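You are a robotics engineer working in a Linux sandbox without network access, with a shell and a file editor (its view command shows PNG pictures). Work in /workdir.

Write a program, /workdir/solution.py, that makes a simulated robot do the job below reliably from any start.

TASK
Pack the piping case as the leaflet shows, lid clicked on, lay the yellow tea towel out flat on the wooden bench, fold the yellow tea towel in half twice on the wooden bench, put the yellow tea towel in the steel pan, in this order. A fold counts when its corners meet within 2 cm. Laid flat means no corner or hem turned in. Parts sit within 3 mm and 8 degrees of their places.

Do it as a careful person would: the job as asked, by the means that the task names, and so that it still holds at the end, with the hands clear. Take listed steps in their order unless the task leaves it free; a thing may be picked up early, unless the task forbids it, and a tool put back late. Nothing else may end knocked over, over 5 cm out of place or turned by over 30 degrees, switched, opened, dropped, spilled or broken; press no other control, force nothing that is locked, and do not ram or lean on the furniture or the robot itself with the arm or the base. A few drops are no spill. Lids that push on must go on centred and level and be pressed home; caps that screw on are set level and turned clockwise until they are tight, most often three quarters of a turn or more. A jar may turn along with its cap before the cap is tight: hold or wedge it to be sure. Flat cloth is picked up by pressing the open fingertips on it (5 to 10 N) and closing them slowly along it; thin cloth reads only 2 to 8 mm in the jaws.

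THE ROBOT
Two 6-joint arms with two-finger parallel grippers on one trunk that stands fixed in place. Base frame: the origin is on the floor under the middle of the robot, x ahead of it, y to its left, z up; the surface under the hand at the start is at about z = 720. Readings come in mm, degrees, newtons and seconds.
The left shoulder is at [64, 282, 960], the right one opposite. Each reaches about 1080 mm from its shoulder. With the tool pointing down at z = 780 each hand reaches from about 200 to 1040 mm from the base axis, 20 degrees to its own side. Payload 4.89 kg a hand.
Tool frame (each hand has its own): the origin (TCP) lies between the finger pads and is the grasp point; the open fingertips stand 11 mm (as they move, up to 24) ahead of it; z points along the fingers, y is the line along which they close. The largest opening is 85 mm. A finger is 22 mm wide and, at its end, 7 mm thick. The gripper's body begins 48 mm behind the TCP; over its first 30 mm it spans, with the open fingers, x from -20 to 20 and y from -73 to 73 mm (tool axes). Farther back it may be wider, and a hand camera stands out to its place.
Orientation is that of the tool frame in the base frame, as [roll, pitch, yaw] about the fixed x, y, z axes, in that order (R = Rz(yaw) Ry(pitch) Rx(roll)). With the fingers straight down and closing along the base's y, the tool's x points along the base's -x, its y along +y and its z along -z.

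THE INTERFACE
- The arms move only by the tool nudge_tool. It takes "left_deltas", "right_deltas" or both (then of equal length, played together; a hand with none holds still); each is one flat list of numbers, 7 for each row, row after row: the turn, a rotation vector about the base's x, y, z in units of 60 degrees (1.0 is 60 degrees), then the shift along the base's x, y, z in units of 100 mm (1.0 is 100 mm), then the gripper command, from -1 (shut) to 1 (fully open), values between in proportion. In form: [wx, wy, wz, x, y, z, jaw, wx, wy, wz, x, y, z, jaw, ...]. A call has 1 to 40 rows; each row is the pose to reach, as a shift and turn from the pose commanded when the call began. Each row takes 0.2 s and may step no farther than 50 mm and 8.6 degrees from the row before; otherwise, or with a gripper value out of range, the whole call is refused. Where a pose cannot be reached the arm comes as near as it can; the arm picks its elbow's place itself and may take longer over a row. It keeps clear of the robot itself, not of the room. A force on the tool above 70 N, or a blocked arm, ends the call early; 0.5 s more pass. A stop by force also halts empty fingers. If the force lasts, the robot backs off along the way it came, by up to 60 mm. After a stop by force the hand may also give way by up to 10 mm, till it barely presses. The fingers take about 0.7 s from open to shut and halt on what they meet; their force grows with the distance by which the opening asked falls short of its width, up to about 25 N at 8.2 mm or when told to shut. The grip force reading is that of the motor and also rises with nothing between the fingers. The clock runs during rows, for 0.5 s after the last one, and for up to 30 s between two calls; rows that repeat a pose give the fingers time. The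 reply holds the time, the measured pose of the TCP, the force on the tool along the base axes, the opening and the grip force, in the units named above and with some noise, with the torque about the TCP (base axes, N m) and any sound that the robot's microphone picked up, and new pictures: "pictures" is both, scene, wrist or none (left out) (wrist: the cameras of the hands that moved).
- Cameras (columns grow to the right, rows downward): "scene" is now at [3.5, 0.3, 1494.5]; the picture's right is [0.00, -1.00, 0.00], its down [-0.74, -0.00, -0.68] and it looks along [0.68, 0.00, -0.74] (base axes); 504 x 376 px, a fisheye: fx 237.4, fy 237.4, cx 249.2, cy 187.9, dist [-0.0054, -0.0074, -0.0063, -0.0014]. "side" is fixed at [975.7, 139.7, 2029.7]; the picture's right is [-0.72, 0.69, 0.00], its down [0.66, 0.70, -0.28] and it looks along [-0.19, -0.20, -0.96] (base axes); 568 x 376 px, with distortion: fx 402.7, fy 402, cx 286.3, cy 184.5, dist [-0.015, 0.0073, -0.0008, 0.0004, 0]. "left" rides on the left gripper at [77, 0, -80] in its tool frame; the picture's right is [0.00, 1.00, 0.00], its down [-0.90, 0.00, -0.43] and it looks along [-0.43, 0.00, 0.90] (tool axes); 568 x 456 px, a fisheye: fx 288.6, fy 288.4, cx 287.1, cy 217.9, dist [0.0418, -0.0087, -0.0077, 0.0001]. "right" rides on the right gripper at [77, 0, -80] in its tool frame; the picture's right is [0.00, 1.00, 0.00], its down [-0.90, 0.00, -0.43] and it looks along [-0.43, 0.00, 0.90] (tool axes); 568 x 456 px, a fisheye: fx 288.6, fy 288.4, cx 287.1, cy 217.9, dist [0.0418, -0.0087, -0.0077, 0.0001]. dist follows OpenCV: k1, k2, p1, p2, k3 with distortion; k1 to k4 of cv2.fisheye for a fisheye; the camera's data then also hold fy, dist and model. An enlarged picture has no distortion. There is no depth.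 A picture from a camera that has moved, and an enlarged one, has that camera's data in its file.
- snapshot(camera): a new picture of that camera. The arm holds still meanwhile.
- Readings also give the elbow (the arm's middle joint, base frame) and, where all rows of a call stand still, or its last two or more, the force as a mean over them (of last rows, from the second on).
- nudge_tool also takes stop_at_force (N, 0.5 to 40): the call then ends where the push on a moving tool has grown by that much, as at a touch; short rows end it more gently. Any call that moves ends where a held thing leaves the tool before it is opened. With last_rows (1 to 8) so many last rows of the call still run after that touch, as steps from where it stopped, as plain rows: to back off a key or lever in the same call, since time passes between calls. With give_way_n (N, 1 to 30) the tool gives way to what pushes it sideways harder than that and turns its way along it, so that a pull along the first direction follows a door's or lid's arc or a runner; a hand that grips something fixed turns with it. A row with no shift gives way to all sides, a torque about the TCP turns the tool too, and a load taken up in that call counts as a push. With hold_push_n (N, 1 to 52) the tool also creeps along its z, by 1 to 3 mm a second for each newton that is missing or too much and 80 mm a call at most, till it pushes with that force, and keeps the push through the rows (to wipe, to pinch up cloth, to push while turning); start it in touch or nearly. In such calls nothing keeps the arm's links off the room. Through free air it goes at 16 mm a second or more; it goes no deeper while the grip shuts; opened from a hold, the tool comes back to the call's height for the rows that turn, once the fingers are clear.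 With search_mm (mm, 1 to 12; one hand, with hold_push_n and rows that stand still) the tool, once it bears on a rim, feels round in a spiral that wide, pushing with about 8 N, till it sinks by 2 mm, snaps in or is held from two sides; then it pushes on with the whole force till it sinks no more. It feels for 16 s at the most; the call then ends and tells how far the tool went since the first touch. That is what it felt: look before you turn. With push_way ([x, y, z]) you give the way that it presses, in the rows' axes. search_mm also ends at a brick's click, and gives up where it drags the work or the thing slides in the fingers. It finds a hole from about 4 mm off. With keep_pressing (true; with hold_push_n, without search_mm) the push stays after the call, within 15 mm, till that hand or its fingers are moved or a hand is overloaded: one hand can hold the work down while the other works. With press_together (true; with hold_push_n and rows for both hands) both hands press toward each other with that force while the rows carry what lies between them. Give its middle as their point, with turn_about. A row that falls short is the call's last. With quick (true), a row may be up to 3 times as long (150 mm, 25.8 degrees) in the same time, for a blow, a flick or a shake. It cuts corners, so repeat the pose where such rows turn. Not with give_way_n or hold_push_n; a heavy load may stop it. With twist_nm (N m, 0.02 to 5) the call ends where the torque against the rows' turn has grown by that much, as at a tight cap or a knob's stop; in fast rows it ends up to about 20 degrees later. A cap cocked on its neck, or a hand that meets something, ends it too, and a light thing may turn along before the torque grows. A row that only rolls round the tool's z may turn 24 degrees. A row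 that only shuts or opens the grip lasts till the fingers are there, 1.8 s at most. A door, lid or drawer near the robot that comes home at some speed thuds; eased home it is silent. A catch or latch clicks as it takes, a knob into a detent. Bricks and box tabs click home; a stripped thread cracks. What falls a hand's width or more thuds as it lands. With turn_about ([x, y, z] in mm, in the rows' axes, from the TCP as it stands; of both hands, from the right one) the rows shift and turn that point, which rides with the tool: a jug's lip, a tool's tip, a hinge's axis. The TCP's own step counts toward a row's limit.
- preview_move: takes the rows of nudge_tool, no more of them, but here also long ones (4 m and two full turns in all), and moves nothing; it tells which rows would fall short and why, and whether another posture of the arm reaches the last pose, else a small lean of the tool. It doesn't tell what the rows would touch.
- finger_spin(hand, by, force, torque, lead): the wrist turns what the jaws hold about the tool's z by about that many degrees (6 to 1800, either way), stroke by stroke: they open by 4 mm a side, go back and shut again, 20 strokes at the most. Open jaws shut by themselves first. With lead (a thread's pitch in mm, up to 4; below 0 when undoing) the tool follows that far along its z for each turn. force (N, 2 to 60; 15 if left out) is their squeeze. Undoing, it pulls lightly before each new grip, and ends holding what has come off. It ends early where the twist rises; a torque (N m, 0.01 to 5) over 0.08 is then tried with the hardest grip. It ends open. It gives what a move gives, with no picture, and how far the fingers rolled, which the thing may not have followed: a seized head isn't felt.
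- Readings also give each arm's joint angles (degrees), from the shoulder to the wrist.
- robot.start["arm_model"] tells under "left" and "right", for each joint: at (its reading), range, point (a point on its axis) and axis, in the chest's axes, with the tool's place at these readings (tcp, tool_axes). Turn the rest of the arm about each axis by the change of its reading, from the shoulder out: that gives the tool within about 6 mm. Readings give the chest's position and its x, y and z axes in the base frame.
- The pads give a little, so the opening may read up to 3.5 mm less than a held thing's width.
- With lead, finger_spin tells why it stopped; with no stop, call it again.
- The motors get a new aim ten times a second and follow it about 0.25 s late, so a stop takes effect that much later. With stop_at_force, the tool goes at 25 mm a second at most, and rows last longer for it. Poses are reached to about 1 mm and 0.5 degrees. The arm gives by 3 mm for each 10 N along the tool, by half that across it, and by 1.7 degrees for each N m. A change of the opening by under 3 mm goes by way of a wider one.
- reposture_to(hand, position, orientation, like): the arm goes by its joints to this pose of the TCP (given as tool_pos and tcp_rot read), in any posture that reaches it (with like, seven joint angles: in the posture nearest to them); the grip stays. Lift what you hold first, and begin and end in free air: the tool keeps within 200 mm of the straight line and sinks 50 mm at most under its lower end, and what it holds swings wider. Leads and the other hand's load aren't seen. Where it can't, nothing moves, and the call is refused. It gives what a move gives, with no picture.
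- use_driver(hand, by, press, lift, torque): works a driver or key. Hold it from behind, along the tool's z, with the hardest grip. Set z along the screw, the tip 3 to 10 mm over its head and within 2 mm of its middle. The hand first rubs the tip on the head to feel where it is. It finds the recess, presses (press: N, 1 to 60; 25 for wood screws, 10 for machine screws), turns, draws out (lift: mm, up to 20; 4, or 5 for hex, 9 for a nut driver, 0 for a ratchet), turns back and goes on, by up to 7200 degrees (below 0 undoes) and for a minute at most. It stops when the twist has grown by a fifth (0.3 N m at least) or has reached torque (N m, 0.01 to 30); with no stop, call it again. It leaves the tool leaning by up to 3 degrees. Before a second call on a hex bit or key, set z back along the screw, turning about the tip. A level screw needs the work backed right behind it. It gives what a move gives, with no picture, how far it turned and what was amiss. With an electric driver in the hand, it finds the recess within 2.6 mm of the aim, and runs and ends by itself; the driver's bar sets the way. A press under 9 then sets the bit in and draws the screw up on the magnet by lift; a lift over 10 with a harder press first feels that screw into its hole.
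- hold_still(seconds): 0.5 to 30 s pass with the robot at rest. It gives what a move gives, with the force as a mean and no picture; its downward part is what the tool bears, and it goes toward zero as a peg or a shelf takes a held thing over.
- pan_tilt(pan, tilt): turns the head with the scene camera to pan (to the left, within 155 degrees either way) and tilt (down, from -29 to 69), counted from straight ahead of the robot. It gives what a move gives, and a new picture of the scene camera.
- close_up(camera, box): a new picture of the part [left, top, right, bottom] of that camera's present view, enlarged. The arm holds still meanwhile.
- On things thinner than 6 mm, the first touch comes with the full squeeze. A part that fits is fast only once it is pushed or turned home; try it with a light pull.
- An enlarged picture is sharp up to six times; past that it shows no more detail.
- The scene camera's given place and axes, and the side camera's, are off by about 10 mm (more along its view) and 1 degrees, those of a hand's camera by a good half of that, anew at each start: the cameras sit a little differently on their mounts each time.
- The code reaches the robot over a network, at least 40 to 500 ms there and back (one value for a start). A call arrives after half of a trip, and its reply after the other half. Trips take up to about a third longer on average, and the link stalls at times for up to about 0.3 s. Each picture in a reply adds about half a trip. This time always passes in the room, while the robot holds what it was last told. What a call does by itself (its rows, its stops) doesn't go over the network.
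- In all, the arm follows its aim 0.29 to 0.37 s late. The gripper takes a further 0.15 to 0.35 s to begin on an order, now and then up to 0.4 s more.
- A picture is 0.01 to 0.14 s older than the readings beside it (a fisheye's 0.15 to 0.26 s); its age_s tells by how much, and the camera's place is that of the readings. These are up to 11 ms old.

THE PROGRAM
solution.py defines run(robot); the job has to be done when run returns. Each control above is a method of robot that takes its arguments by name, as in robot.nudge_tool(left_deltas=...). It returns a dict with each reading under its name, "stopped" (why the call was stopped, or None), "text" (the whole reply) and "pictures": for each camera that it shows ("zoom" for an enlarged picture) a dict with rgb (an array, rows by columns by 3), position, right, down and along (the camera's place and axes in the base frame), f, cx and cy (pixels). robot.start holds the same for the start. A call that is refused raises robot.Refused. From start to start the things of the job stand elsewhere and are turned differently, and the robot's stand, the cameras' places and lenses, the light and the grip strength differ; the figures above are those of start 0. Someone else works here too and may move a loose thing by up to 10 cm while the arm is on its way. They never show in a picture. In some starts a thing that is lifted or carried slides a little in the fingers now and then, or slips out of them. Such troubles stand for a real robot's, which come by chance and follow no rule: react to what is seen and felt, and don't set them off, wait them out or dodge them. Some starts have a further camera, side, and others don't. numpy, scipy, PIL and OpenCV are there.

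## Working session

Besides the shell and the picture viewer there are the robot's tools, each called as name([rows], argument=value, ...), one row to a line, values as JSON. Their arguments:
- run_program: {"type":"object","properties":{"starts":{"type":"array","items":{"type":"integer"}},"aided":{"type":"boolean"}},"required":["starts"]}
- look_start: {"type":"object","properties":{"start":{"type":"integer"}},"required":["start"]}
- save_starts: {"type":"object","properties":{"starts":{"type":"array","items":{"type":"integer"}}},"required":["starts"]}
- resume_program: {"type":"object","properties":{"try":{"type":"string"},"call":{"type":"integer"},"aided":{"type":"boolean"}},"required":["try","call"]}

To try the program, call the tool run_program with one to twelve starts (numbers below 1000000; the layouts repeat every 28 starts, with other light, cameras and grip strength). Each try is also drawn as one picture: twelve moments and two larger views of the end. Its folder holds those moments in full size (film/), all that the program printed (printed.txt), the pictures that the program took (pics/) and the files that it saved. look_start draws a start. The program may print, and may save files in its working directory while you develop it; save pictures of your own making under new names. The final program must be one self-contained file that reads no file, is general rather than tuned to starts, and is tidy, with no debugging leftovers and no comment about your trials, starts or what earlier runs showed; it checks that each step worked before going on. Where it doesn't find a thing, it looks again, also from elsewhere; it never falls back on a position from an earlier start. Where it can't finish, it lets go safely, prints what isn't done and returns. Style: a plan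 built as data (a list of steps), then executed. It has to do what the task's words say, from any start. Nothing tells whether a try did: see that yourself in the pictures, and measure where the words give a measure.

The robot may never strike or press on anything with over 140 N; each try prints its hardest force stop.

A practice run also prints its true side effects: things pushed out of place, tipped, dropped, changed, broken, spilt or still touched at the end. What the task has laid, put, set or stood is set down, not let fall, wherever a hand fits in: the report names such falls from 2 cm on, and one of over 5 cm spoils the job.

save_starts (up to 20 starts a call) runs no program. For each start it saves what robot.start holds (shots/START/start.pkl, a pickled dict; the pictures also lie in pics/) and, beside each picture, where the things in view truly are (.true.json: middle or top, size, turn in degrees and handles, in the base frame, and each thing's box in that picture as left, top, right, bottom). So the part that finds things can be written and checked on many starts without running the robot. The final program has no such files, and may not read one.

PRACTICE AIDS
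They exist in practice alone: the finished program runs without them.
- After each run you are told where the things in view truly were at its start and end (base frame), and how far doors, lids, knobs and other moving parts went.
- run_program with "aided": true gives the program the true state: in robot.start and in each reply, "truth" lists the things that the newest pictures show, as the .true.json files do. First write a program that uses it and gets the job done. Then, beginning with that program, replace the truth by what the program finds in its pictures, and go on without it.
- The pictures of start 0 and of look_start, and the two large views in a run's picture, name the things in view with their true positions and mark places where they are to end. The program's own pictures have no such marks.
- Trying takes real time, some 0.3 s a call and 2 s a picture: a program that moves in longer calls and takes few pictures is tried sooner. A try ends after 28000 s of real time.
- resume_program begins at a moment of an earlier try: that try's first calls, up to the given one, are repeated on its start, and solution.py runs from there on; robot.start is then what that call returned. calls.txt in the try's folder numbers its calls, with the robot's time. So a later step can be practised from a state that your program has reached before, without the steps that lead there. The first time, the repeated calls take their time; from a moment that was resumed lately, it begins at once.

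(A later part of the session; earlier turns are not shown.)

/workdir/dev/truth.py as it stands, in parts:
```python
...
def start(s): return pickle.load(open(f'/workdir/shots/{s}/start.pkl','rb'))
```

```bash
cd /workdir && cat exp/e0lib.py exp/e5.py dev/truth.py dev/mont.py dev/lay.py; python dev/lay.py | head -80; cat shots/0/pics/*scene*.true.json | head -c 3500
```

```text
_LOG=[]
def log(*a):
    if not _LOG: _LOG.append(open('log.txt','a'))
    print(*a,file=_LOG[0],flush=True)

class R0:
    def __init__(s, robot):
        s.robot=robot; s.last=robot.start; s.jaw={h:(85. if robot.start[h+'_gripper_width']>8 else 0.) for h in HANDS}
        for h in HANDS:
            if s.jaw[h]: s.jaw[h]=robot.start[h+'_gripper_width']
        s.arm={h:Arm(h,robot.start) for h in HANDS}; s.t0=time.time(); s.truth={}; s.take(robot.start)
    def take(s,r):
        if 'left_tool_pos' in r: s.last=r
        tr=r.get('truth')
        if tr:
            for t in (tr['things'] if isinstance(tr,dict) else tr): s.truth[t['name']]=t
        return r
    def pose(s,h):
        return Pose(np.array(s.last[h+'_tool_pos']),Rotation.from_euler('xyz',s.last[h+'_tcp_rot'],degrees=True).as_matrix())
    def move(s,paths,speed=45,spin=8,settle=0,pictures='none',**kw):
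        # paths: hand -> list of (Pose, jaw or None[, minrows])
        cur={h:s.pose(h) for h in paths}; st=dict(cur); rows={h:[] for h in paths}
        for k in range(len(next(iter(paths.values())))):
            n=1
            for h in paths:
                w=paths[h][k]; P=w[0] or cur[h]
                n=max(n,math.ceil(dist(P.p,cur[h].p)/speed),math.ceil(np.linalg.norm(turn_between(cur[h].r,P.r))/spin),w[2] if len(w)>2 else 1)
            for h in paths:
                w=paths[h][k]; P=w[0] or cur[h]; j0=s.jaw[h]; j1=j0 if w[1] is None else w[1]
                for i in range(1,n+1): rows[h].append((cur[h].toward(P,i/n),j0+(j1-j0)*i/n))
                cur[h]=P; s.jaw[h]=j1
        for h in paths: rows[h]+=[rows[h][-1]]*settle
        N=len(next(iter(rows.values())))
        for a in range(0,N,40):
            args={}
            for h in paths:
                o=[]
                for P,j in rows[h][a:a+40]: o+=list(turn_between(st[h].r,P.r)/60)+list((P.p-st[h].p)/100)+[min(1,j/42.5-1)]
                args[h+'_deltas']=[float(x) for x in o]; st[h]=rows[h][min(a+40,N)-1][0]
            t=time.time(); ts=s.last['time']
            r=s.take(s.robot.nudge_tool(pictures=pictures if a+40>=N else 'none',**args,**kw))
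            log(f"[{r['time']:.1f} +{r['time']-ts:.1f} real {time.time()-t:.1f}]",*[f"{h[0]} {r[h+'_tool_pos']} F{r.get(h+'_mean force',r[h+'_ft_force'])} w{r[h+'_gripper_width']} g{r[h+'_finger_force']}" for h in paths],(r['stopped'] or '')[:70],
                  [k+':'+str(v) for k,v in r.items() if not k.startswith(('left_','right_','left joints','right joints','chest','head','stopped')) and k not in('text','pictures','time','stopped','truth')])
            if r['stopped']: break
        return r
    def zoom(s,cam,box):
        r=s.take(s.robot.close_up(camera=cam,box=box)); s.tw(); return r
    def tw(s):
        t=s.truth.get('yellow tea towel')
        if t: log('   towel',t['own_corners'],t['lies_open'],t['top_z'])
    def corners(s): return np.array(s.truth['yellow tea towel']['own_corners'])
    def mid(s): return np.array(s.truth['yellow tea towel']['centre'])
    def pinch(s,H,p,yaw,w=36,f=6):
        D=pointing_down(yaw)
        s.move({H:[(Pose(at_height(p,860),D),w),(Pose(at_height(p,720+finger_reach(w)+12),D),w)]},pictures='none')
        s.move({H:[(Pose(at_height(p,720+finger_reach(w)-6),D),w)]},speed=3,stop_at_force=4)
        s.move({H:[(None,w,2),(None,0,6),(None,0,2)]},hold_push_n=f,pictures='none')
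        s.move({H:[(s.pose(H).shifted([0,0,40]),0)]},speed=15,pictures='wrist')
    def top(s,H,c,z=1030):
        s.move({H:[(Pose(at_height([c[0]-50,c[1]],z),pointing_down(0,-10)),85)]},pictures='wrist',settle=1); s.tw()

    def tool(s,H,p,yaw,leans=(0,10,20,30,40,50,60,70,80)):
        out=np.array(p)-s.arm[H].base; sg=1 if out@heading(yaw)>0 else -1
        for l in leans:
            P=Pose(np.array(p,float),pointing_down(yaw,l*sg))
            if s.arm[H].fits([P]).all(): return P
        raise Failed(f'no reach {H} {p} {yaw}')
    def tipat(s,H,p,yaw,w=0):
        out=np.array(p)-s.arm[H].base; sg=1 if out@heading(yaw)>0 else -1
        for l in range(0,81,10):
            P=Pose(np.array(p,float),pointing_down(yaw,l*sg)).advanced(-finger_reach(w))
            if s.arm[H].fits([P,P.shifted([0,0,30])]).all(): return P
        raise Failed(f'no reach {H} {p} {yaw}')
    def pinch2(s,H,p,yaw,w=50,f=7,n=8,z=720):
        P=s.tipat(H,at_height(p,z+14),yaw,w); P=P.shifted([0,0,11*abs(P.r[2,0])])
        s.move({H:[(s.tool(H,P.p+[0,0,70],yaw),w),(P,w)]})
        s.move({H:[(P.shifted([0,0,-20]),w)]},speed=4,stop_at_force=4)
        s.move({H:[(None,w,1),(None,0,n),(None,0,2)]},hold_push_n=f,push_way=[0,0,-1])
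        r=s.move({H:[(s.pose(H).shifted([0,0,30]),0)]},speed=15,settle=2)
        return r[H+'_gripper_width']
    def clear_tips(s):
        B=s.truth['black pastry board']['centre'] if 'black pastry board' in s.truth else None
        L=np.array(s.truth['case lid']['centre']); Bn=np.array(s.truth['wooden bench']['top'])
        tips={n:np.array(t['centre']) for n,t in s.truth.items() if 'piping tip' in n}
        spots=[Bn+[dx,560,0] for dx in (-290,-240,-190,-140,-90,-40,10,60)]
        spots=[q for q in spots if all(dist(q[:2],t[:2])>40 for t in tips.values())]
        for n,t in tips.items():
            if t[1]-Bn[1]<240 and spots:
                q=spots.pop(0); yaw=0
                P=s.tool('left',at_height(t,t[2]+6 if t[2]>735 else 746),yaw); Q=Pose(at_height(q,P.p[2]-(8 if t[2]>745 else 0)+1),P.r)
                s.move({'left':[(s.tool('left',P.p+[0,0,130],0),55),(P.shifted([0,0,50]),55),(P,55,4),(None,55,2),(None,0,1),(None,0,4),(P.shifted([0,0,50]),0),(s.tool('left',P.p+[0,0,130],0),0),(Q.shifted([0,0,130]),0),(Q,0,6),(None,0,2),(None,45,4),(Q.shifted([0,0,130]),45)]})
def run(robot):
    g=R0(robot); D=pointing_down(0)
    B=np.array(g.truth['wooden bench']['top']); x0=B[0]-337; yc=B[1]+35
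    var=int(round(robot.start['left_tool_pos'][0]*10))%4; log('VAR',var)
    T=lambda H,p,yaw=0:(g.tipat(H,p,yaw),None)
    def look(H='right',x=170):
        g.move({H:[(Pose(np.array([x0+x,yc,1090.]),pointing_down(0,-10)),85)]},pictures='wrist'); g.tw()
    def park(H): g.move({H:[(Pose(np.array([x0+80,yc+(380 if H=='left' else -380),1000.]),D),None)]})
    def grab(H,k,off,yaw,w=46):
        for t in range(3):
            C=g.corners()
            if g.pinch2(H,C[k]+off(C)*(1+.3*t),yaw,w=w+8*t)>0.8: return
            g.move({H:[(g.pose(H).shifted([0,0,100]),60)]},pictures='wrist'); g.tw()
        raise Failed('pinch')
    def stretch():
        g.move({'left':[(g.pose('left').shifted([0,90,0]),0)],'right':[(g.pose('right').shifted([0,-90,0]),0)]},speed=5,stop_at_force=2.5)
        h=(g.pose('left').p[1]-g.pose('right').p[1])/2-2; log('half',h); return h
    def both(path,h,**kw): g.move({H:[T(H,[x0+x,yc+s*h,z]) for x,z in path] for H,s in(('left',1),('right',-1))},speed=40,**kw)
    def release():
        g.move({H:[(None,36,2),(g.pose(H).shifted([0,0,80]),36)] for H in HANDS})
    g.move({'left':[(Pose(np.array([x0+200,yc+250,1050.]),D),85)],'right':[(Pose(np.array([x0+80,yc-380,1050.]),D),85)]},pictures='wrist')
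    g.clear_tips(); park('left'); look()
    C=g.corners(); m=g.mid(); k=int(np.argmax(np.linalg.norm((C-m)[:,:2],axis=1)-(C[:,2]-720))); n=unit((m-C[k])*[1,1,0])
    grab('right',k,lambda C:n*28,wrap(bearing(n),180))
    g.move({'right':[T('right',[x0+200,yc,1000]),T('right',[x0+170,yc+140,1235]),T('right',[x0+170,yc+120,1200]),T('right',[x0+170,yc-150,950]),T('right',[x0+170,yc-330,870])]},speed=40)
    look('left',130); c=(k+2)%4
    grab('left',c,lambda C:np.array([0,-28,0.]),0)
    both([(200,900),(330,1020)],190); h=stretch()
    both([(350,1000),(330,950),(130,820),(40,810)],h)
    g.move({'left':[T('left',[x0+40,yc+h-100,790]),(None,50,3),(Pose(np.array([x0+40,yc+h-80,900.]),D),50)],'right':[T('right',[x0+40,yc-h-60,810]),(None,0,3),(None,0)]})
    look('left',130); b={0:3,3:0,1:2,2:1}[k]
    grab('left',b,lambda C:np.array([-28,0,0.]),0)
    both([(150,900),(120,1160)],95); h=stretch()
    both([(-50,1160),(-50,950),(20,830),(220,790),(400,770),(420,740)],h); release(); park('left'); look()
    for rep in range(2):
        C=g.corners(); near=sorted(np.argsort(C[:,0])[:2],key=lambda i:-C[i,1]); e=unit((C[near[0]]-C[near[1]])*[1,1,0]); f=np.cross(e,UP); yaw=bearing(f)
        park('right')
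        grab('left',near[0],lambda C:-e*30+f*9,yaw); grab('right',near[1],lambda C:e*30+f*9,yaw)
        if rep==1: break
        both([(150,950),(300,1150)],110); h=stretch()
        both([(440,1150),(430,1115),(300,960),(120,800),(50,760),(30,730)],h); release(); park('left'); look()
    log('FLAT, corners pinched')
    far=sorted(np.argsort(C[:,0])[2:],key=lambda i:-C[i,1])
    S={'left':g.pose('left').advanced(24).p,'right':g.pose('right').advanced(24).p}
    E={'left':C[far[0]]-e*24-f*9,'right':C[far[1]]+e*24-f*9}
    lean=(0,-30,0,-30)[var]; over=(0,0,12,12)[var]
    pth={}
    for H in HANDS:
        pth[H]=[]
        for a in np.linspace(0,1,13)[1:]:
            s=(1-math.cos(a*math.pi))/2
            p=S[H]+(E[H]+f*over-S[H])*s; p[2]=735+140*math.sin(a*math.pi)+15*(1-a)
            pth[H].append((Pose(p,pointing_down(yaw,lean*s)).advanced(-24),None))
    g.move(pth,speed=40,pictures='both'); g.tw(); release(); park('left'); look(x=230)
    log(time.time()-g.t0)
import json,glob,pickle
def truth(s):
    T={}
    for f in glob.glob(f'/workdir/shots/{s}/pics/*.true.json'):
        for t in json.load(open(f))['things']: T[t['name']]=t
    return T
def start(s): return pickle.load(open(f'/workdir/shots/{s}/start.pkl','rb'))
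import sys,cv2,numpy as np
def mont(ims,cols,labels=None,size=None):
    if size is None: size=(max(i.shape[1] for i in ims),max(i.shape[0] for i in ims))
    out=[]
    for k,i in enumerate(ims):
        if i.ndim==2: i=cv2.cvtColor(i,cv2.COLOR_GRAY2BGR)
        s=min(size[0]/i.shape[1],size[1]/i.shape[0])
        if s!=1: i=cv2.resize(i,None,fx=s,fy=s,interpolation=cv2.INTER_AREA if s<1 else cv2.INTER_CUBIC)
        c=np.zeros((size[1],size[0],3),np.uint8); i=i[:size[1],:size[0]]; c[:i.shape[0],:i.shape[1]]=i
        if labels:
            cv2.putText(c,str(labels[k]),(3,14),0,0.5,(0,0,0),3);cv2.putText(c,str(labels[k]),(3,14),0,0.5,(255,255,255),1)
        out.append(c)
    while len(out)%cols: out.append(np.zeros_like(out[0]))
    return np.vstack([np.hstack(out[r:r+cols]) for r in range(0,len(out),cols)])
if __name__=='__main__':
    o,cols,w,h=sys.argv[1],int(sys.argv[2]),int(sys.argv[3]),int(sys.argv[4]); fs=sys.argv[5:]
    cv2.imwrite(o,mont([cv2.imread(f) for f in fs],cols,[f.split('/')[-1][:-4] for f in fs],(w,h)))
import json,glob,pickle
for s in range(28):
    T={}
    for f in glob.glob(f'shots/{s}/pics/*.true.json'):
        for t in json.load(open(f))['things']: T[t['name']]=t
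    d=pickle.load(open(f'shots/{s}/start.pkl','rb'))
    print('==',s,list(d['pictures']),d['left_tool_pos'],d['right_tool_pos'],d['chest position'],d['head pan, tilt'])
    o=[]
    for n,t in T.items():
        if 'piping tip' in n: o.append(f"{n.split()[0]}{[int(x) for x in t['centre']]}"+('L' if t['tilt']>10 else ''))
        elif 'towel'==n[-5:]: print('  ',n,t['centre'],t['lies_open'],t['top_z'])
        elif n!='towel pan': print('  ',n,t.get('centre',t.get('top')),t.get('size'),t.get('yaw'))
    print('  ',' '.join(o))
== 0 ['scene', 'right', 'left', 'side'] [595.2, 301.5, 1060.8] [526.7, -191.9, 987.4] [-0.1, 0.0, 960.1] [0.2, 47.5]
   piping case [588.0, 245.0, 736.0] [200.0, 112.0, 32.0] -90.0
   case lid [848.0, 245.0, 769.0] [194.0, 106.0, 83.0] -90.0
   yellow tea towel [749.0, -59.0, 742.0] 0.29 788.0
   wooden bench [821.0, -90.0, 720.0] [1180.0, 675.0] 90.0
   steel pan [668.0, -402.0, 740.0] [215.0, 275.0, 40.0] -80.0
   black pastry board [788.0, 245.0, 724.0] [220.0, 240.0, 8.0] -90.0
   red[707, 393, 741] orange[564, 24, 741] yellow[498, 287, 741] green[792, 435, 741] teal[606, 85, 741] blue[749, 293, 749] purple[741, 67, 741] pink[758, 413, 730]L brown[534, 405, 741]
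== 1 ['scene', 'right', 'left', 'side'] [588.3, 299.3, 993.2] [636.9, -184.4, 1079.0] [0.0, 0.0, 960.1] [-1.6, 44.9]
   piping case [688.0, 295.0, 736.0] [200.0, 112.0, 32.0] -90.0
   case lid [945.0, 299.0, 769.0] [194.0, 106.0, 83.0] -91.0
   yellow tea towel [789.0, -35.0, 743.0] 0.29 788.0
   wooden bench [921.0, -40.0, 720.0] [1180.0, 675.0] 90.0
   black pastry board [885.0, 300.0, 724.0] [220.0, 240.0, 8.0] -91.0
   red[744, 501, 741] orange[851, 262, 749] yellow[591, 269, 741] green[617, 426, 741] teal[841, 463, 730]L blue[837, 87, 741] purple[793, 253, 749] pink[874, 479, 741] brown[918, 135, 741]
== 2 ['scene', 'right', 'left', 'side'] [644.3, 56.4, 990.1] [503.5, -438.6, 1056.4] [0.0, -0.2, 960.0] [-18.3, 50.4]
   piping case [558.0, -117.0, 736.0] [200.0, 112.0, 32.0] 93.0
   case lid [848.0, -55.0, 769.0] [194.0, 106.0, 83.0] -90.0
   yellow tea towel [772.0, -401.0, 743.0] 0.28 794.0
   wooden bench [821.0, -390.0, 720.0] [1180.0, 675.0] 90.0
   black pastry board [788.0, -55.0, 724.0] [220.0, 240.0, 8.0] -90.0
   red[678, 120, 741] orange[669, 28, 749] yellow[745, -5, 749] green[653, -152, 741] teal[533, 101, 741] blue[807, -208, 741] purple[723, -89, 749] pink[744, 111, 730]L brown[650, -267, 741]
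== 3 ['scene', 'right', 'left', 'side'] [589.2, 301.1, 1055.1] [662.9, -162.5, 979.0] [-0.0, 0.1, 959.9] [13.2, 59.9]
   piping case [624.0, 390.0, 736.0] [200.0, 112.0, 32.0] 94.0
   case lid [898.0, 295.0, 769.0] [194.0, 106.0, 83.0] -90.0
   yellow tea towel [777.0, -94.0, 740.0] 0.26 783.0
   wooden bench [871.0, -40.0, 720.0] [1180.0, 675.0] 90.0
   steel pan [688.0, -322.0, 740.0] [215.0, 275.0, 40.0] -85.0
   black pastry board [838.0, 295.0, 724.0] [220.0, 240.0, 8.0] -90.0
   red[603, 199, 741] orange[1030, 300, 741] yellow[846, 155, 741] green[695, 251, 741] teal[879, 86, 741] blue[766, 318, 749] purple[650, 240, 741] pink[690, 121, 741] brown[872, 487, 741]
== 4 ['scene', 'right', 'left', 'side'] [527.9, 188.0, 1073.3] [667.2, -344.5, 1039.3] [0.1, -0.0, 960.0] [-15.0, 57.9]
   piping case [646.0, 86.0, 736.0] [200.0, 112.0, 32.0] -90.0
   case lid [907.0, 203.0, 769.0] [194.0, 106.0, 83.0] 84.0
   yellow tea towel [727.0, -215.0, 743.0] 0.27 784.0
   wooden bench [871.0, -190.0, 720.0] [1180.0, 675.0] 90.0
   steel pan [809.0, -516.0, 740.0] [215.0, 275.0, 40.0] -107.0
   red[782, 313, 730]L orange[551, 174, 741] yellow[740, -34, 741] green[922, 46, 749] teal[861, -31, 730]L blue[711, 303, 741] purple[618, 289, 741] pink[790, 41, 749] brown[911, 354, 741]
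== 5 ['scene', 'right', 'left', 'side'] [563.5, 281.2, 1046.3] [658.8, -136.9, 989.1] [-0.0, -0.0, 960.0] [-16.7, 61.7]
   piping case [637.0, 350.0, 736.0] [200.0, 112.0, 32.0] -85.0
   case lid [898.0, 295.0, 769.0] [194.0, 106.0, 83.0] -90.0
   yellow tea towel [711.0, 2.0, 740.0] 0.24 792.0
   wooden bench [871.0, -40.0, 720.0] [1180.0, 675.0] 90.0
   steel pan [854.0, -369.0, 740.0] [215.0, 275.0, 40.0] -86.0
   black pastry board [838.0, 295.0, 724.0] [220.0, 240.0, 8.0] -90.0
   red[642, 137, 741] orange[877, 481, 741] yellow[777, 237, 749] green[801, 378, 749] teal[753, 464, 741] blue[696, 120, 741] purple[772, 88, 741] pink[781, 131, 730]L brown[736, 316, 749]
== 6 ['scene', 'right', 'left', 'side'] [626.3, 306.2, 1001.6] [697.5, -239.0, 1009.7] [0.1, 0.1, 960.0] [-8.8, 46.8]
   piping case [459.0, 289.0, 736.0] [200.0, 112.0, 32.0] 86.0
   case lid [748.0, 245.0, 769.0] [194.0, 106.0, 83.0] -90.0
   yellow tea towel [651.0, -100.0, 741.0] 0.34 793.0
   wooden bench [721.0, -90.0, 720.0] [1180.0, 675.0] 90.0
   black pastry board [688.0, 245.0, 724.0] [220.0, 240.0, 8.0] -90.0
   steel pan [702.0, -443.0, 740.0] [215.0, 275.0, 40.0] -68.0
   red[659, 308, 749] orange[519, 162, 730]L yellow[634, 214, 749] green[576, 235, 749] teal[727, 91, 741] blue[453, 39, 741] purple[581, 354, 749] pink[885, 281, 741] brown[542, 26, 741]
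== 7 ['scene', 'right', 'left', 'side'] [548.3, 340.6, 1071.8] [635.6, -188.4, 1042.1] [0.1, -0.1, 960.1] [-1.0, 55.9]
   piping case [384.0, 94.0, 736.0] [200.0, 112.0, 32.0] -45.0
   case lid [544.0, 294.0, 769.0] [194.0, 106.0, 83.0] 128.0
   yellow tea towel [695.0, -73.0, 743.0] 0.24 796.0
   wooden bench [785.0, 22.0, 720.0] [1180.0, 675.0] 135.0
   black pastry board [525.0, 235.0, 724.0] [220.0, 240.0, 8.0] -45.0
   piping case leaflet [855.0, 242.0, 853.0] [420.0, 193.0, 265.0] -45.0
   red[550, 46, 741] orange[549, -49, 741] yellow[784, 122, 741] green[614, 383, 741] teal[316, 29, 741] blue[525, 114, 749] purple[309, 240, 741] pink[448, 151, 749] brown[355, 358, 741]
== 8 ['scene', 'right', 'left', 'side'] [662.7, 368.7, 999.0] [541.7, -144.2, 1075.7] [-0.1, 0.0, 959.8] [-17.6, 45.8]
   piping case [675.0, 254.0, 736.0] [200.0, 112.0, 32.0] -85.0
   case lid [948.0, 245.0, 769.0] [194.0, 106.0, 83.0] -90.0
   yellow tea towel [778.0, -140.0, 741.0] 0.26 786.0
   wooden bench [920.0, -90.0, 720.0] [1180.0, 675.0] 90.0
   black pastry board [888.0, 245.0, 724.0] [220.0, 240.0, 8.0] -90.0
   red[1099, 259, 741] orange[907, 387, 741] yellow[837, 293, 749] green[736, 73, 741] teal[740, 442, 741] blue[865, 83, 741] purple[810, 141, 749] pink[831, 428, 741] brown[790, 348, 749]
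== 9 ['scene', 'right', 'left', 'side'] [368.9, 482.3, 1016.3] [469.9, 66.4, 1050.4] [-0.1, 0.1, 960.1] [8.7, 53.0]
   piping case [363.0, 556.0, 736.0] [200.0, 112.0, 32.0] -93.0
   case lid [648.0, 545.0, 769.0] [194.0, 106.0, 83.0] -90.0
   yellow tea towel [542.0, 222.0, 742.0] 0.29 787.0
   wooden bench [620.0, 210.0, 720.0] [1180.0, 675.0] 90.0
   black pastry board [588.0, 545.0, 724.0] [220.0, 240.0, 8.0] -90.0
   steel pan [494.0, -127.0, 740.0] [215.0, 275.0, 40.0] -61.0
   red[489, 695, 741] orange[585, 731, 741] yellow[558, 627, 749] green[507, 644, 749] teal[415, 344, 741] blue[743, 613, 741] purple[485, 384, 741] pink[560, 580, 749] brown[646, 321, 741]
== 10 ['scene', 'right', 'left', 'side'] [672.0, 352.2, 993.1] [515.3, -220.1, 1043.3] [-0.1, 0.1, 960.0] [1.2, 54.3]
   piping case [624.0, 242.0, 736.0] [200.0, 112.0, 32.0] -91.0
   case lid [898.0, 245.0, 769.0] [194.0, 106.0, 83.0] -90.0
   yellow tea towel [711.0, -113.0, 743.0] 0.29 791.0
{"time_s": 0.0, "things": [{"name": "piping case", "centre": [588.0, 245.0, 736.0], "size": [200.0, 112.0, 32.0], "yaw": -90.0, "tilt": 0, "foot_top_z": [720.0, 752.0], "box": [165, 196, 216, 220]}, {"name": "red piping tip", "centre": [707.0, 393.0, 741.0], "size": [24.0, 24.0, 43.0], "yaw": -164.0, "tilt": 0, "foot_top_z": [720.0, 763.0]}, {"name": "orange piping tip", "centre": [564.0, 24.0, 741.0], "size": [24.0, 24.0, 43.0], "yaw": -38.0, "tilt": 0, "foot_top_z": [720.0, 763.0]}, {"name": "yellow piping tip", "centre": [498.0, 287.0, 741.0], "size": [24.0, 24.0, 43.0], "yaw": 143.0, "tilt": 0, "foot_top_z": [720.0, 763.0]}, {"name": "green piping tip", "centre": [792.0, 435.0, 741.0], "size": [24.0, 24.0, 43.0], "yaw": -49.0, "tilt": 0, "foot_top_z": [720.0, 763.0]}, {"name": "teal piping tip", "centre": [606.0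, 85.0, 741.0], "size": [24.0, 24.0, 43.0], "yaw": -19.0, "tilt": 0, "foot_top_z": [720.0, 763.0]}, {"name": "blue piping tip", "centre": [749.0, 293.0, 749.0], "size": [24.0, 24.0, 43.0], "yaw": 7.0, "tilt": 0, "foot_top_z": [728.0, 771.0]}, {"name": "purple piping tip", "centre": [741.0, 67.0, 741.0], "size": [24.0, 24.0, 43.0], "yaw": 118.0, "tilt": 0, "foot_top_z": [720.0, 763.0]}, {"name": "pink piping tip", "centre": [758.0, 413.0, 730.0], "size": [24.0, 24.0, 43.0], "yaw": -162.0, "tilt": 105, "foot_top_z": [708.0, 751.0]}, {"name": "brown piping tip", "centre": [534.0, 405.0, 741.0], "size": [24.0, 24.0, 43.0], "yaw": 171.0, "tilt": 0, "foot_top_z": [720.0, 763.0], "box": [148, 209, 155, 219]}, {"name": "case lid", "centre": [848.0, 245.0, 769.0], "size": [194.0, 106.0, 83.0], "yaw": -90.0, "tilt": 0, "foot_top_z": [728.0, 811.0], "box": [175, 147, 221, 171]}, {"name": "yellow tea towel", "centre": [749.0, -59.0, 742.0], "corners": [[664.0, -95.0, 721.0], [782.0, -186.0, 752.0], [873.0, 30.0, 721.0], [689.0, 22.0, 767.0]], "top_z": 788.0, "own_corners": [[742.0, -10.0, 721.0], [664.0, -95.0, 721.0], [774.0, -170.0, 721.0], [873.0, 30.0, 721.0]], "lies_open": 0.29, "box": [241, 161, 293, 196]}, {"name": "wooden bench", "top": [821.0, -90.0, 720.0], "size": [1180.0, 675.0], "yaw": 90.0}, {"name": "towel pan", "top": [668.0, -402.0, 724.0], "size": [209.0, 269.0], "yaw": -80.0}, {"name": "steel pan", "centre": [668.0, -402.0, 740.0], "size": [215.0, 275.0, 40.0], "yaw": -80.0, "tilt": 0, "foot_top_z": [720.0, 760.0], "box": [310, 164, 376, 223]}, {"name": "black pastry board", "centre": [788.0, 245.0, 724.0], "size": [220.0, 240.0, 8.0], "yaw": -90.0, "tilt": 0, "foot_top_z": [720.0, 728.0], "box": [171, 155, 224, 193]}]}Traceback (most recent call last):
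  File "/workdir/dev/lay.py", line 7, in <module>
    print('==',s,list(d['pictures']),d['left_tool_pos'],d['right_tool_pos'],d['chest position'],d['head pan, tilt'])
    ~~~~~^^^^^^^^^^^^^^^^^^^^^^^^^^^^^^^^^^^^^^^^^^^^^^^^^^^^^^^^^^^^^^^^^^^^^^^^^^^^^^^^^^^^^^^^^^^^^^^^^^^^^^^^^^^
BrokenPipeError: [Errno 32] Broken pipe
```

```bash
cd /workdir && ls shots/0 shots/0/pics runs/003_start0 runs/003_start0/pics; python dev/mont.py view/a.png 4 504 376 $(for s in 0 1 2 3 4 5 6 7 8 9 10 11; do ls shots/$s/pics/*scene.png; done)
```

```text
runs/003_start0:
calls.txt
film
film.png
pics
printed.txt
solution.py

runs/003_start0/pics:
000_left.json
000_left.png
000_right.json
000_right.png
000_scene.json
000_scene.png
000_side.json
000_side.png
001_scene.json
001_scene.png
002_zoom.json
002_zoom.png
003_left.json
003_left.png
004_left.json
004_left.png
005_zoom.json
005_zoom.png
006_left.json
006_left.png
008_zoom.json
008_zoom.png
009_left.json
009_left.png
010_zoom.json
010_zoom.png
011_left.json
011_left.png
013_left.json
013_left.png
014_zoom.json
014_zoom.png
015_left.json
015_left.png
017_left.json
017_left.png
018_zoom.json
018_zoom.png
019_zoom.json
019_zoom.png
020_zoom.json
020_zoom.png

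shots/0:
pics
start.pkl

shots/0/pics:
000_left.json
000_left.png
000_left.true.json
000_right.json
000_right.png
000_right.true.json
000_scene.json
000_scene.png
000_scene.true.json
000_side.json
000_side.png
000_side.true.json
```

View /workdir/view/a.png

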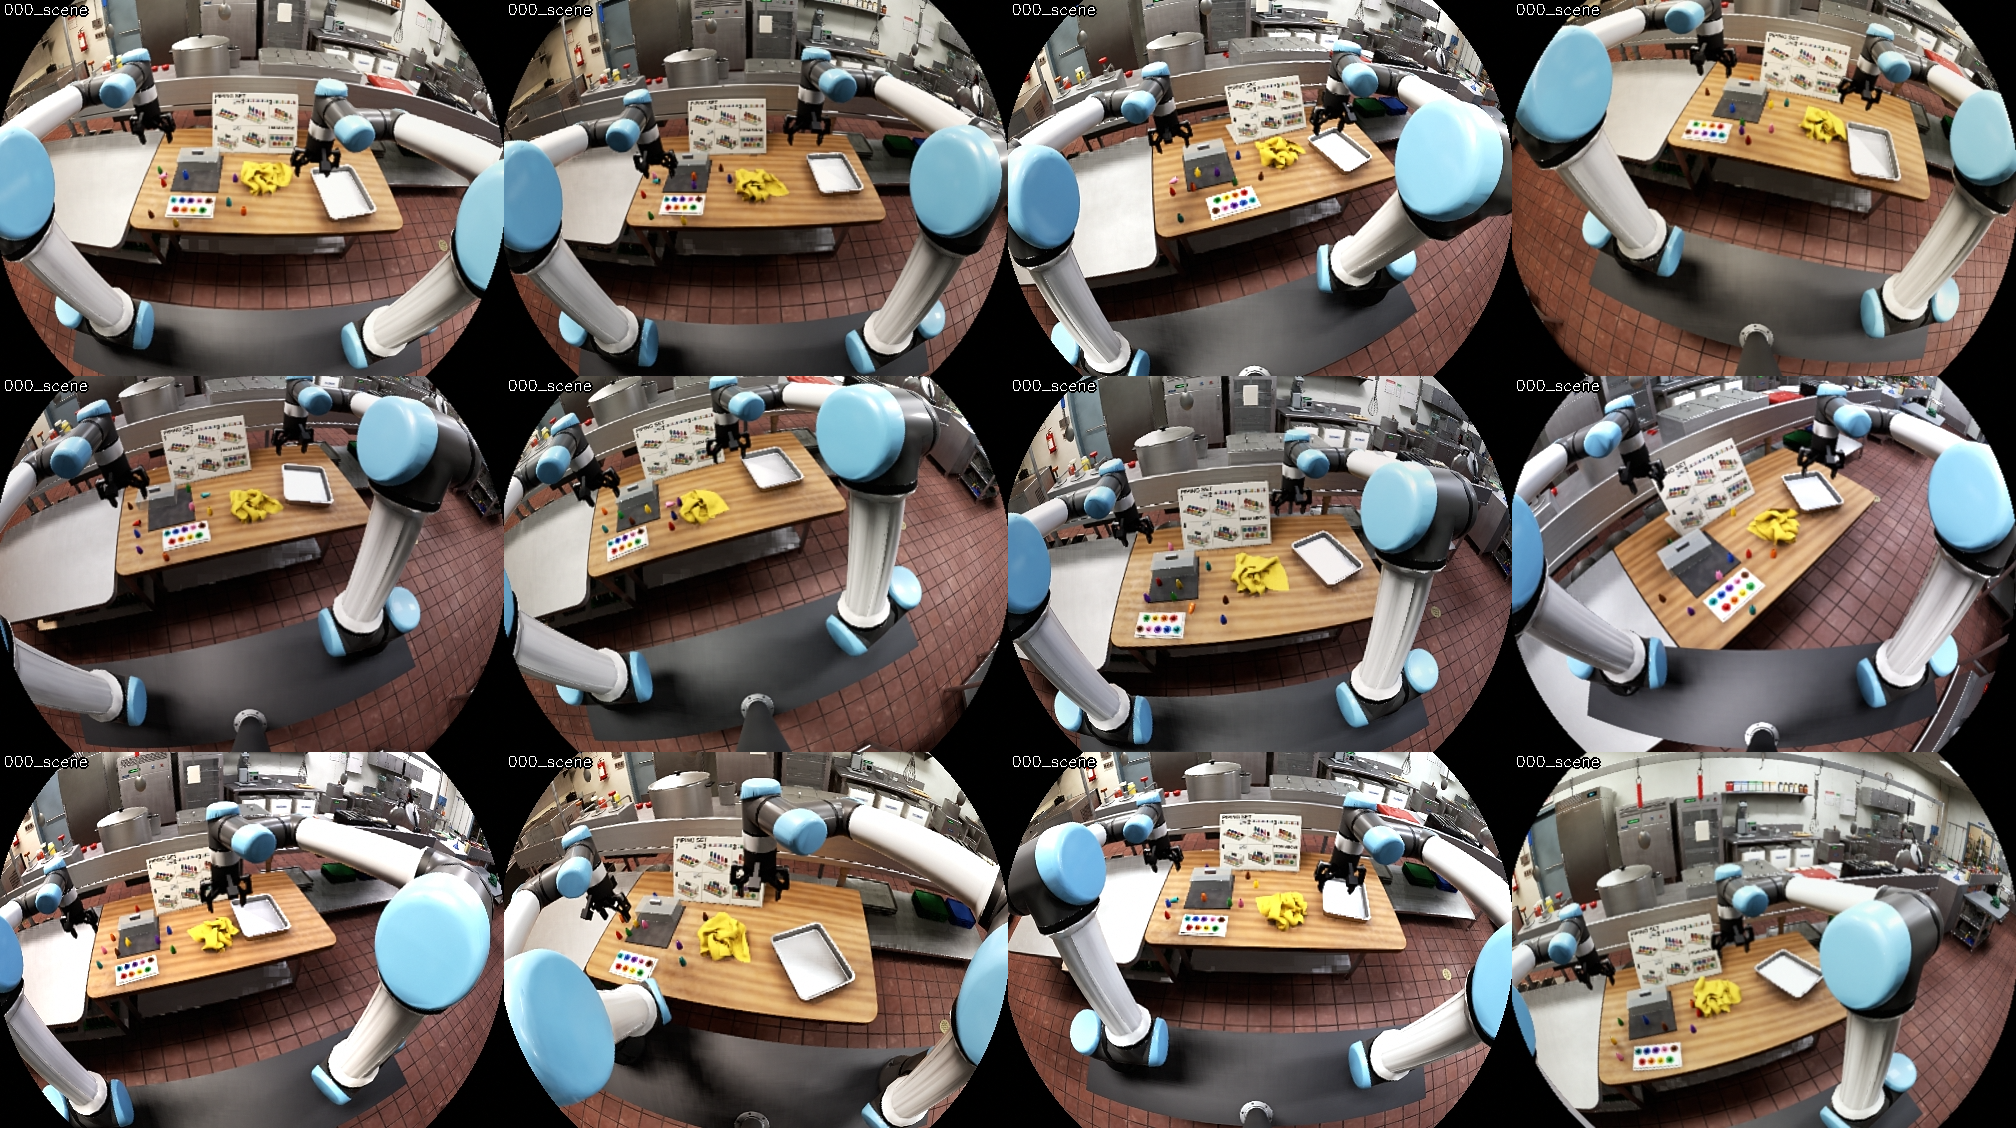

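```bash
cd /workdir && P=runs/003_start0/pics; python dev/mont.py view/a.png 3 600 500 $P/004_left.png $P/005_zoom.png $P/009_left.png $P/010_zoom.png $P/014_zoom.png $P/018_zoom.png; cat $P/005_zoom.json; python - <<'E'
import pickle
d=pickle.load(open('/workdir/shots/0/start.pkl','rb'))
print(d.keys()); print(d['text'][:1500]); print({k:v for k,v in d['pictures']['left'].items() if k!='rgb'})
E
```

```text
{"position": [522.9, 244.5, 898.3], "right": [0.0008, 1.0, -0.0009], "down": [0.9025, -0.0004, 0.4305], "along": [0.4305, -0.0012, -0.9025], "f": 400.9, "cx": 288.4, "cy": 333.4, "age_s": 0.208}dict_keys(['stopped', 'text', 'time', 'left_tool_pos', 'left_tcp_rot', 'left_ft_force', 'left_moment', 'left_gripper_width', 'left_finger_force', 'left_joint angles', 'left_elbow', 'right_tool_pos', 'right_tcp_rot', 'right_ft_force', 'right_moment', 'right_gripper_width', 'right_finger_force', 'right_joint angles', 'right_elbow', 'chest position', 'chest axes', 'head pan, tilt', 'pictures', 'arm_model'])
time: 0.0
left_tool_pos: [595.2, 301.5, 1060.8]
left_tcp_rot: [180.0, 0.0, -180.0]
left_ft_force: [-0.1, -0.4, -0.4]
left_moment: [-0.02, 0.0, 0.03]
left_gripper_width: 85.0
left_finger_force: 0.1
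left_joint angles: [-1.7, 6.4, 0.0, 95.3, 101.7, 90.0, -1.7]
left_elbow: [109.3, 412.2, 1382.2]
right_tool_pos: [526.7, -191.9, 987.4]
right_tcp_rot: [180.0, 0.0, -180.0]
right_ft_force: [-0.3, -0.1, 0.5]
right_moment: [0.0, 0.0, -0.04]
right_gripper_width: 84.8
right_finger_force: 0.1
right_joint angles: [11.1, 5.5, 0.0, 107.5, 113.1, 90.0, 11.1]
right_elbow: [95.0, -403.8, 1385.4]
chest position: [-0.1, 0.0, 960.1]
chest axes: [[1.0, 0.0, 0.0], [0.0, 1.0, 0.0], [0.0, 0.0, 1.0]]
head pan, tilt: [0.2, 47.5]
{'position': array([ 519. ,  301.5, 1139.2]), 'right': array([ 6.e-04,  1.e+00, -1.e-03]), 'down': array([ 9.028e-01, -1.000e-04,  4.301e-01]), 'along': array([ 0.4301, -0.0011, -0.9028]), 'f': 288.6, 'cx': 287.1, 'cy': 217.9, 'fy': 288.4, 'dist': array([ 0.0418, -0.0087, -0.0077,  0.0001]), 'model': 'fisheye', 'age_s': 0.204}
```

View /workdir/view/a.png

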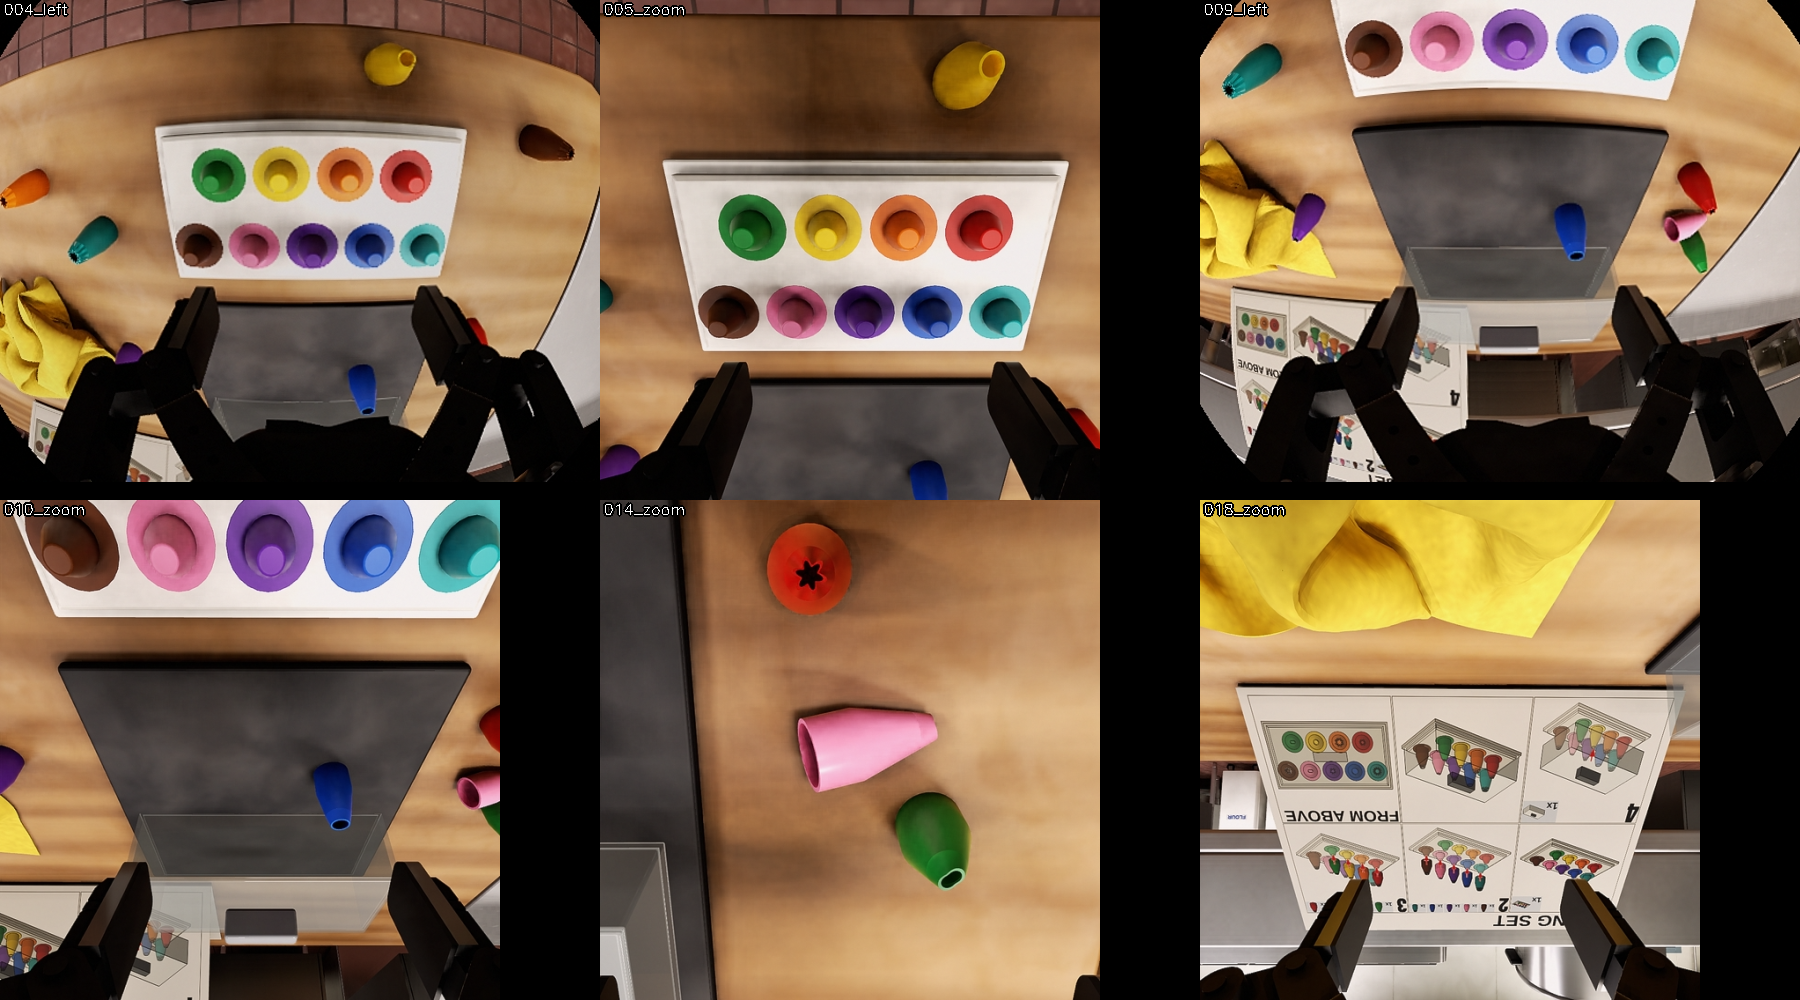

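```bash
cd /workdir && ls start0/pics pics; python dev/mont.py view/a.png 2 1000 800 start0/pics/000_left.png runs/003_start0/pics/020_zoom.png; cat runs/003_start0/printed.txt | head -c 2500
```

```text
pics:

start0/pics:
000_left.json
000_left.png
000_right.json
000_right.png
000_scene.json
000_scene.png
000_side.json
000_side.png
time: 1.2
left_tool_pos: [595.2, 301.5, 1060.8]
left_tcp_rot: [180.0, 0.0, -180.0]
left_ft_force: [0.4, -0.2, 0.2]
left_moment: [0.02, 0.04, 0.02]
left_gripper_width: 85.0
left_finger_force: 0.0
left_joint angles: [-1.7, 6.4, 0.0, 95.3, 101.7, 90.0, -1.7]
left_elbow: [109.3, 412.2, 1382.2]
right_tool_pos: [526.7, -192.0, 987.4]
right_tcp_rot: [180.0, 0.0, -180.0]
right_ft_force: [0.4, 0.6, 0.0]
right_moment: [-0.03, -0.01, -0.02]
right_gripper_width: 84.8
right_finger_force: 0.1
right_joint angles: [11.1, 5.5, 0.0, 107.5, 113.1, 90.0, 11.1]
right_elbow: [95.0, -403.8, 1385.4]
chest position: [-0.1, 0.0, 960.1]
chest axes: [[1.0, 0.0, 0.0], [0.0, 1.0, 0.0], [0.0, 0.0, 1.0]]
head pan, tilt: [0.0, 40.0]
4.32 times; it has an f, cx and cy of its own {'position': array([ 1.0600e+01, -1.0000e-01,  1.5066e+03]), 'right': array([-7.e-04, -1.e+00,  0.e+00]), 'down': array([-6.426e-01,  4.000e-04, -7.662e-01]), 'along': array([ 7.662e-01, -5.000e-04, -6.426e-01]), 'f': 1026.5, 'cx': 224.0, 'cy': 421.9, 'age_s': 0.239}
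time: 3.8
left_tool_pos: [598.5, 244.5, 900.5]
left_tcp_rot: [180.0, 0.0, -180.0]
left_ft_force: [0.5, 0.0, 0.5]
left_mean force: [0.45, -0.59, -0.43]
left_moment: [-0.01, 0.02, 0.02]
left_gripper_width: 85.0
left_finger_force: 0.0
left_joint angles: [4.3, 17.5, 0.0, 107.2, 124.7, 90.0, 4.4]
left_elbow: [188.6, 401.8, 1364.8]
right_tool_pos: [526.7, -192.0, 987.5]
right_tcp_rot: [180.0, 0.0, -180.0]
right_ft_force: [-0.3, -0.7, -0.8]
right_mean force: [-0.22, -0.25, -0.06]
right_moment: [0.0, 0.02, -0.01]
right_gripper_width: 84.8
right_finger_force: 0.0
right_joint angles: [11.1, 5.5, 0.0, 107.5, 113.1, 90.0, 11.1]
right_elbow: [95.0, -403.8, 1385.4]
left joints allow a turn about the tool's z of: [180.0, -170.0]
chest position: [-0.1, 0.0, 960.1]
chest axes: [[1.0, 0.0, 0.0], [0.0, 1.0, 0.0], [0.0, 0.0, 1.0]]
head pan, tilt: [0.0, 40.0] 3.069333076477051
time: 5.6
left_tool_pos: [599.4, 244.3, 819.8]
left_tcp_rot: [180.0, 0.0, -180.0]
left_ft_force: [0.4, -0.7, 0.7]
left_mean force: [0.51, 0.06, -0.84]
left_moment: [0.0, 0.0, 0.01]
left_gripper_width: 85.0
left_finger_force: 0.0
left_joint angles: [4.3, 25.1, 0.0, 111.2, 136.3, 90.0, 4.3]
left_elbow: [240.6, 397.0, 1345.1]
right_tool_pos: [526.7, -192.0, 987.4]
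right_tcp_rot: [180.0, 0.0, -180.0]
right_ft_force: [0.4, -0.2, -0.5]
right_mean force: [-0.17, 0.14, -0.11]
right_moment: [0.01, 0.0, -0.02]
right_gripper_width: 84.8
right_finger_force: 0.2
right_joint angles: [11.1, 5.5, 0.0, 107.5, 113.1, 
```

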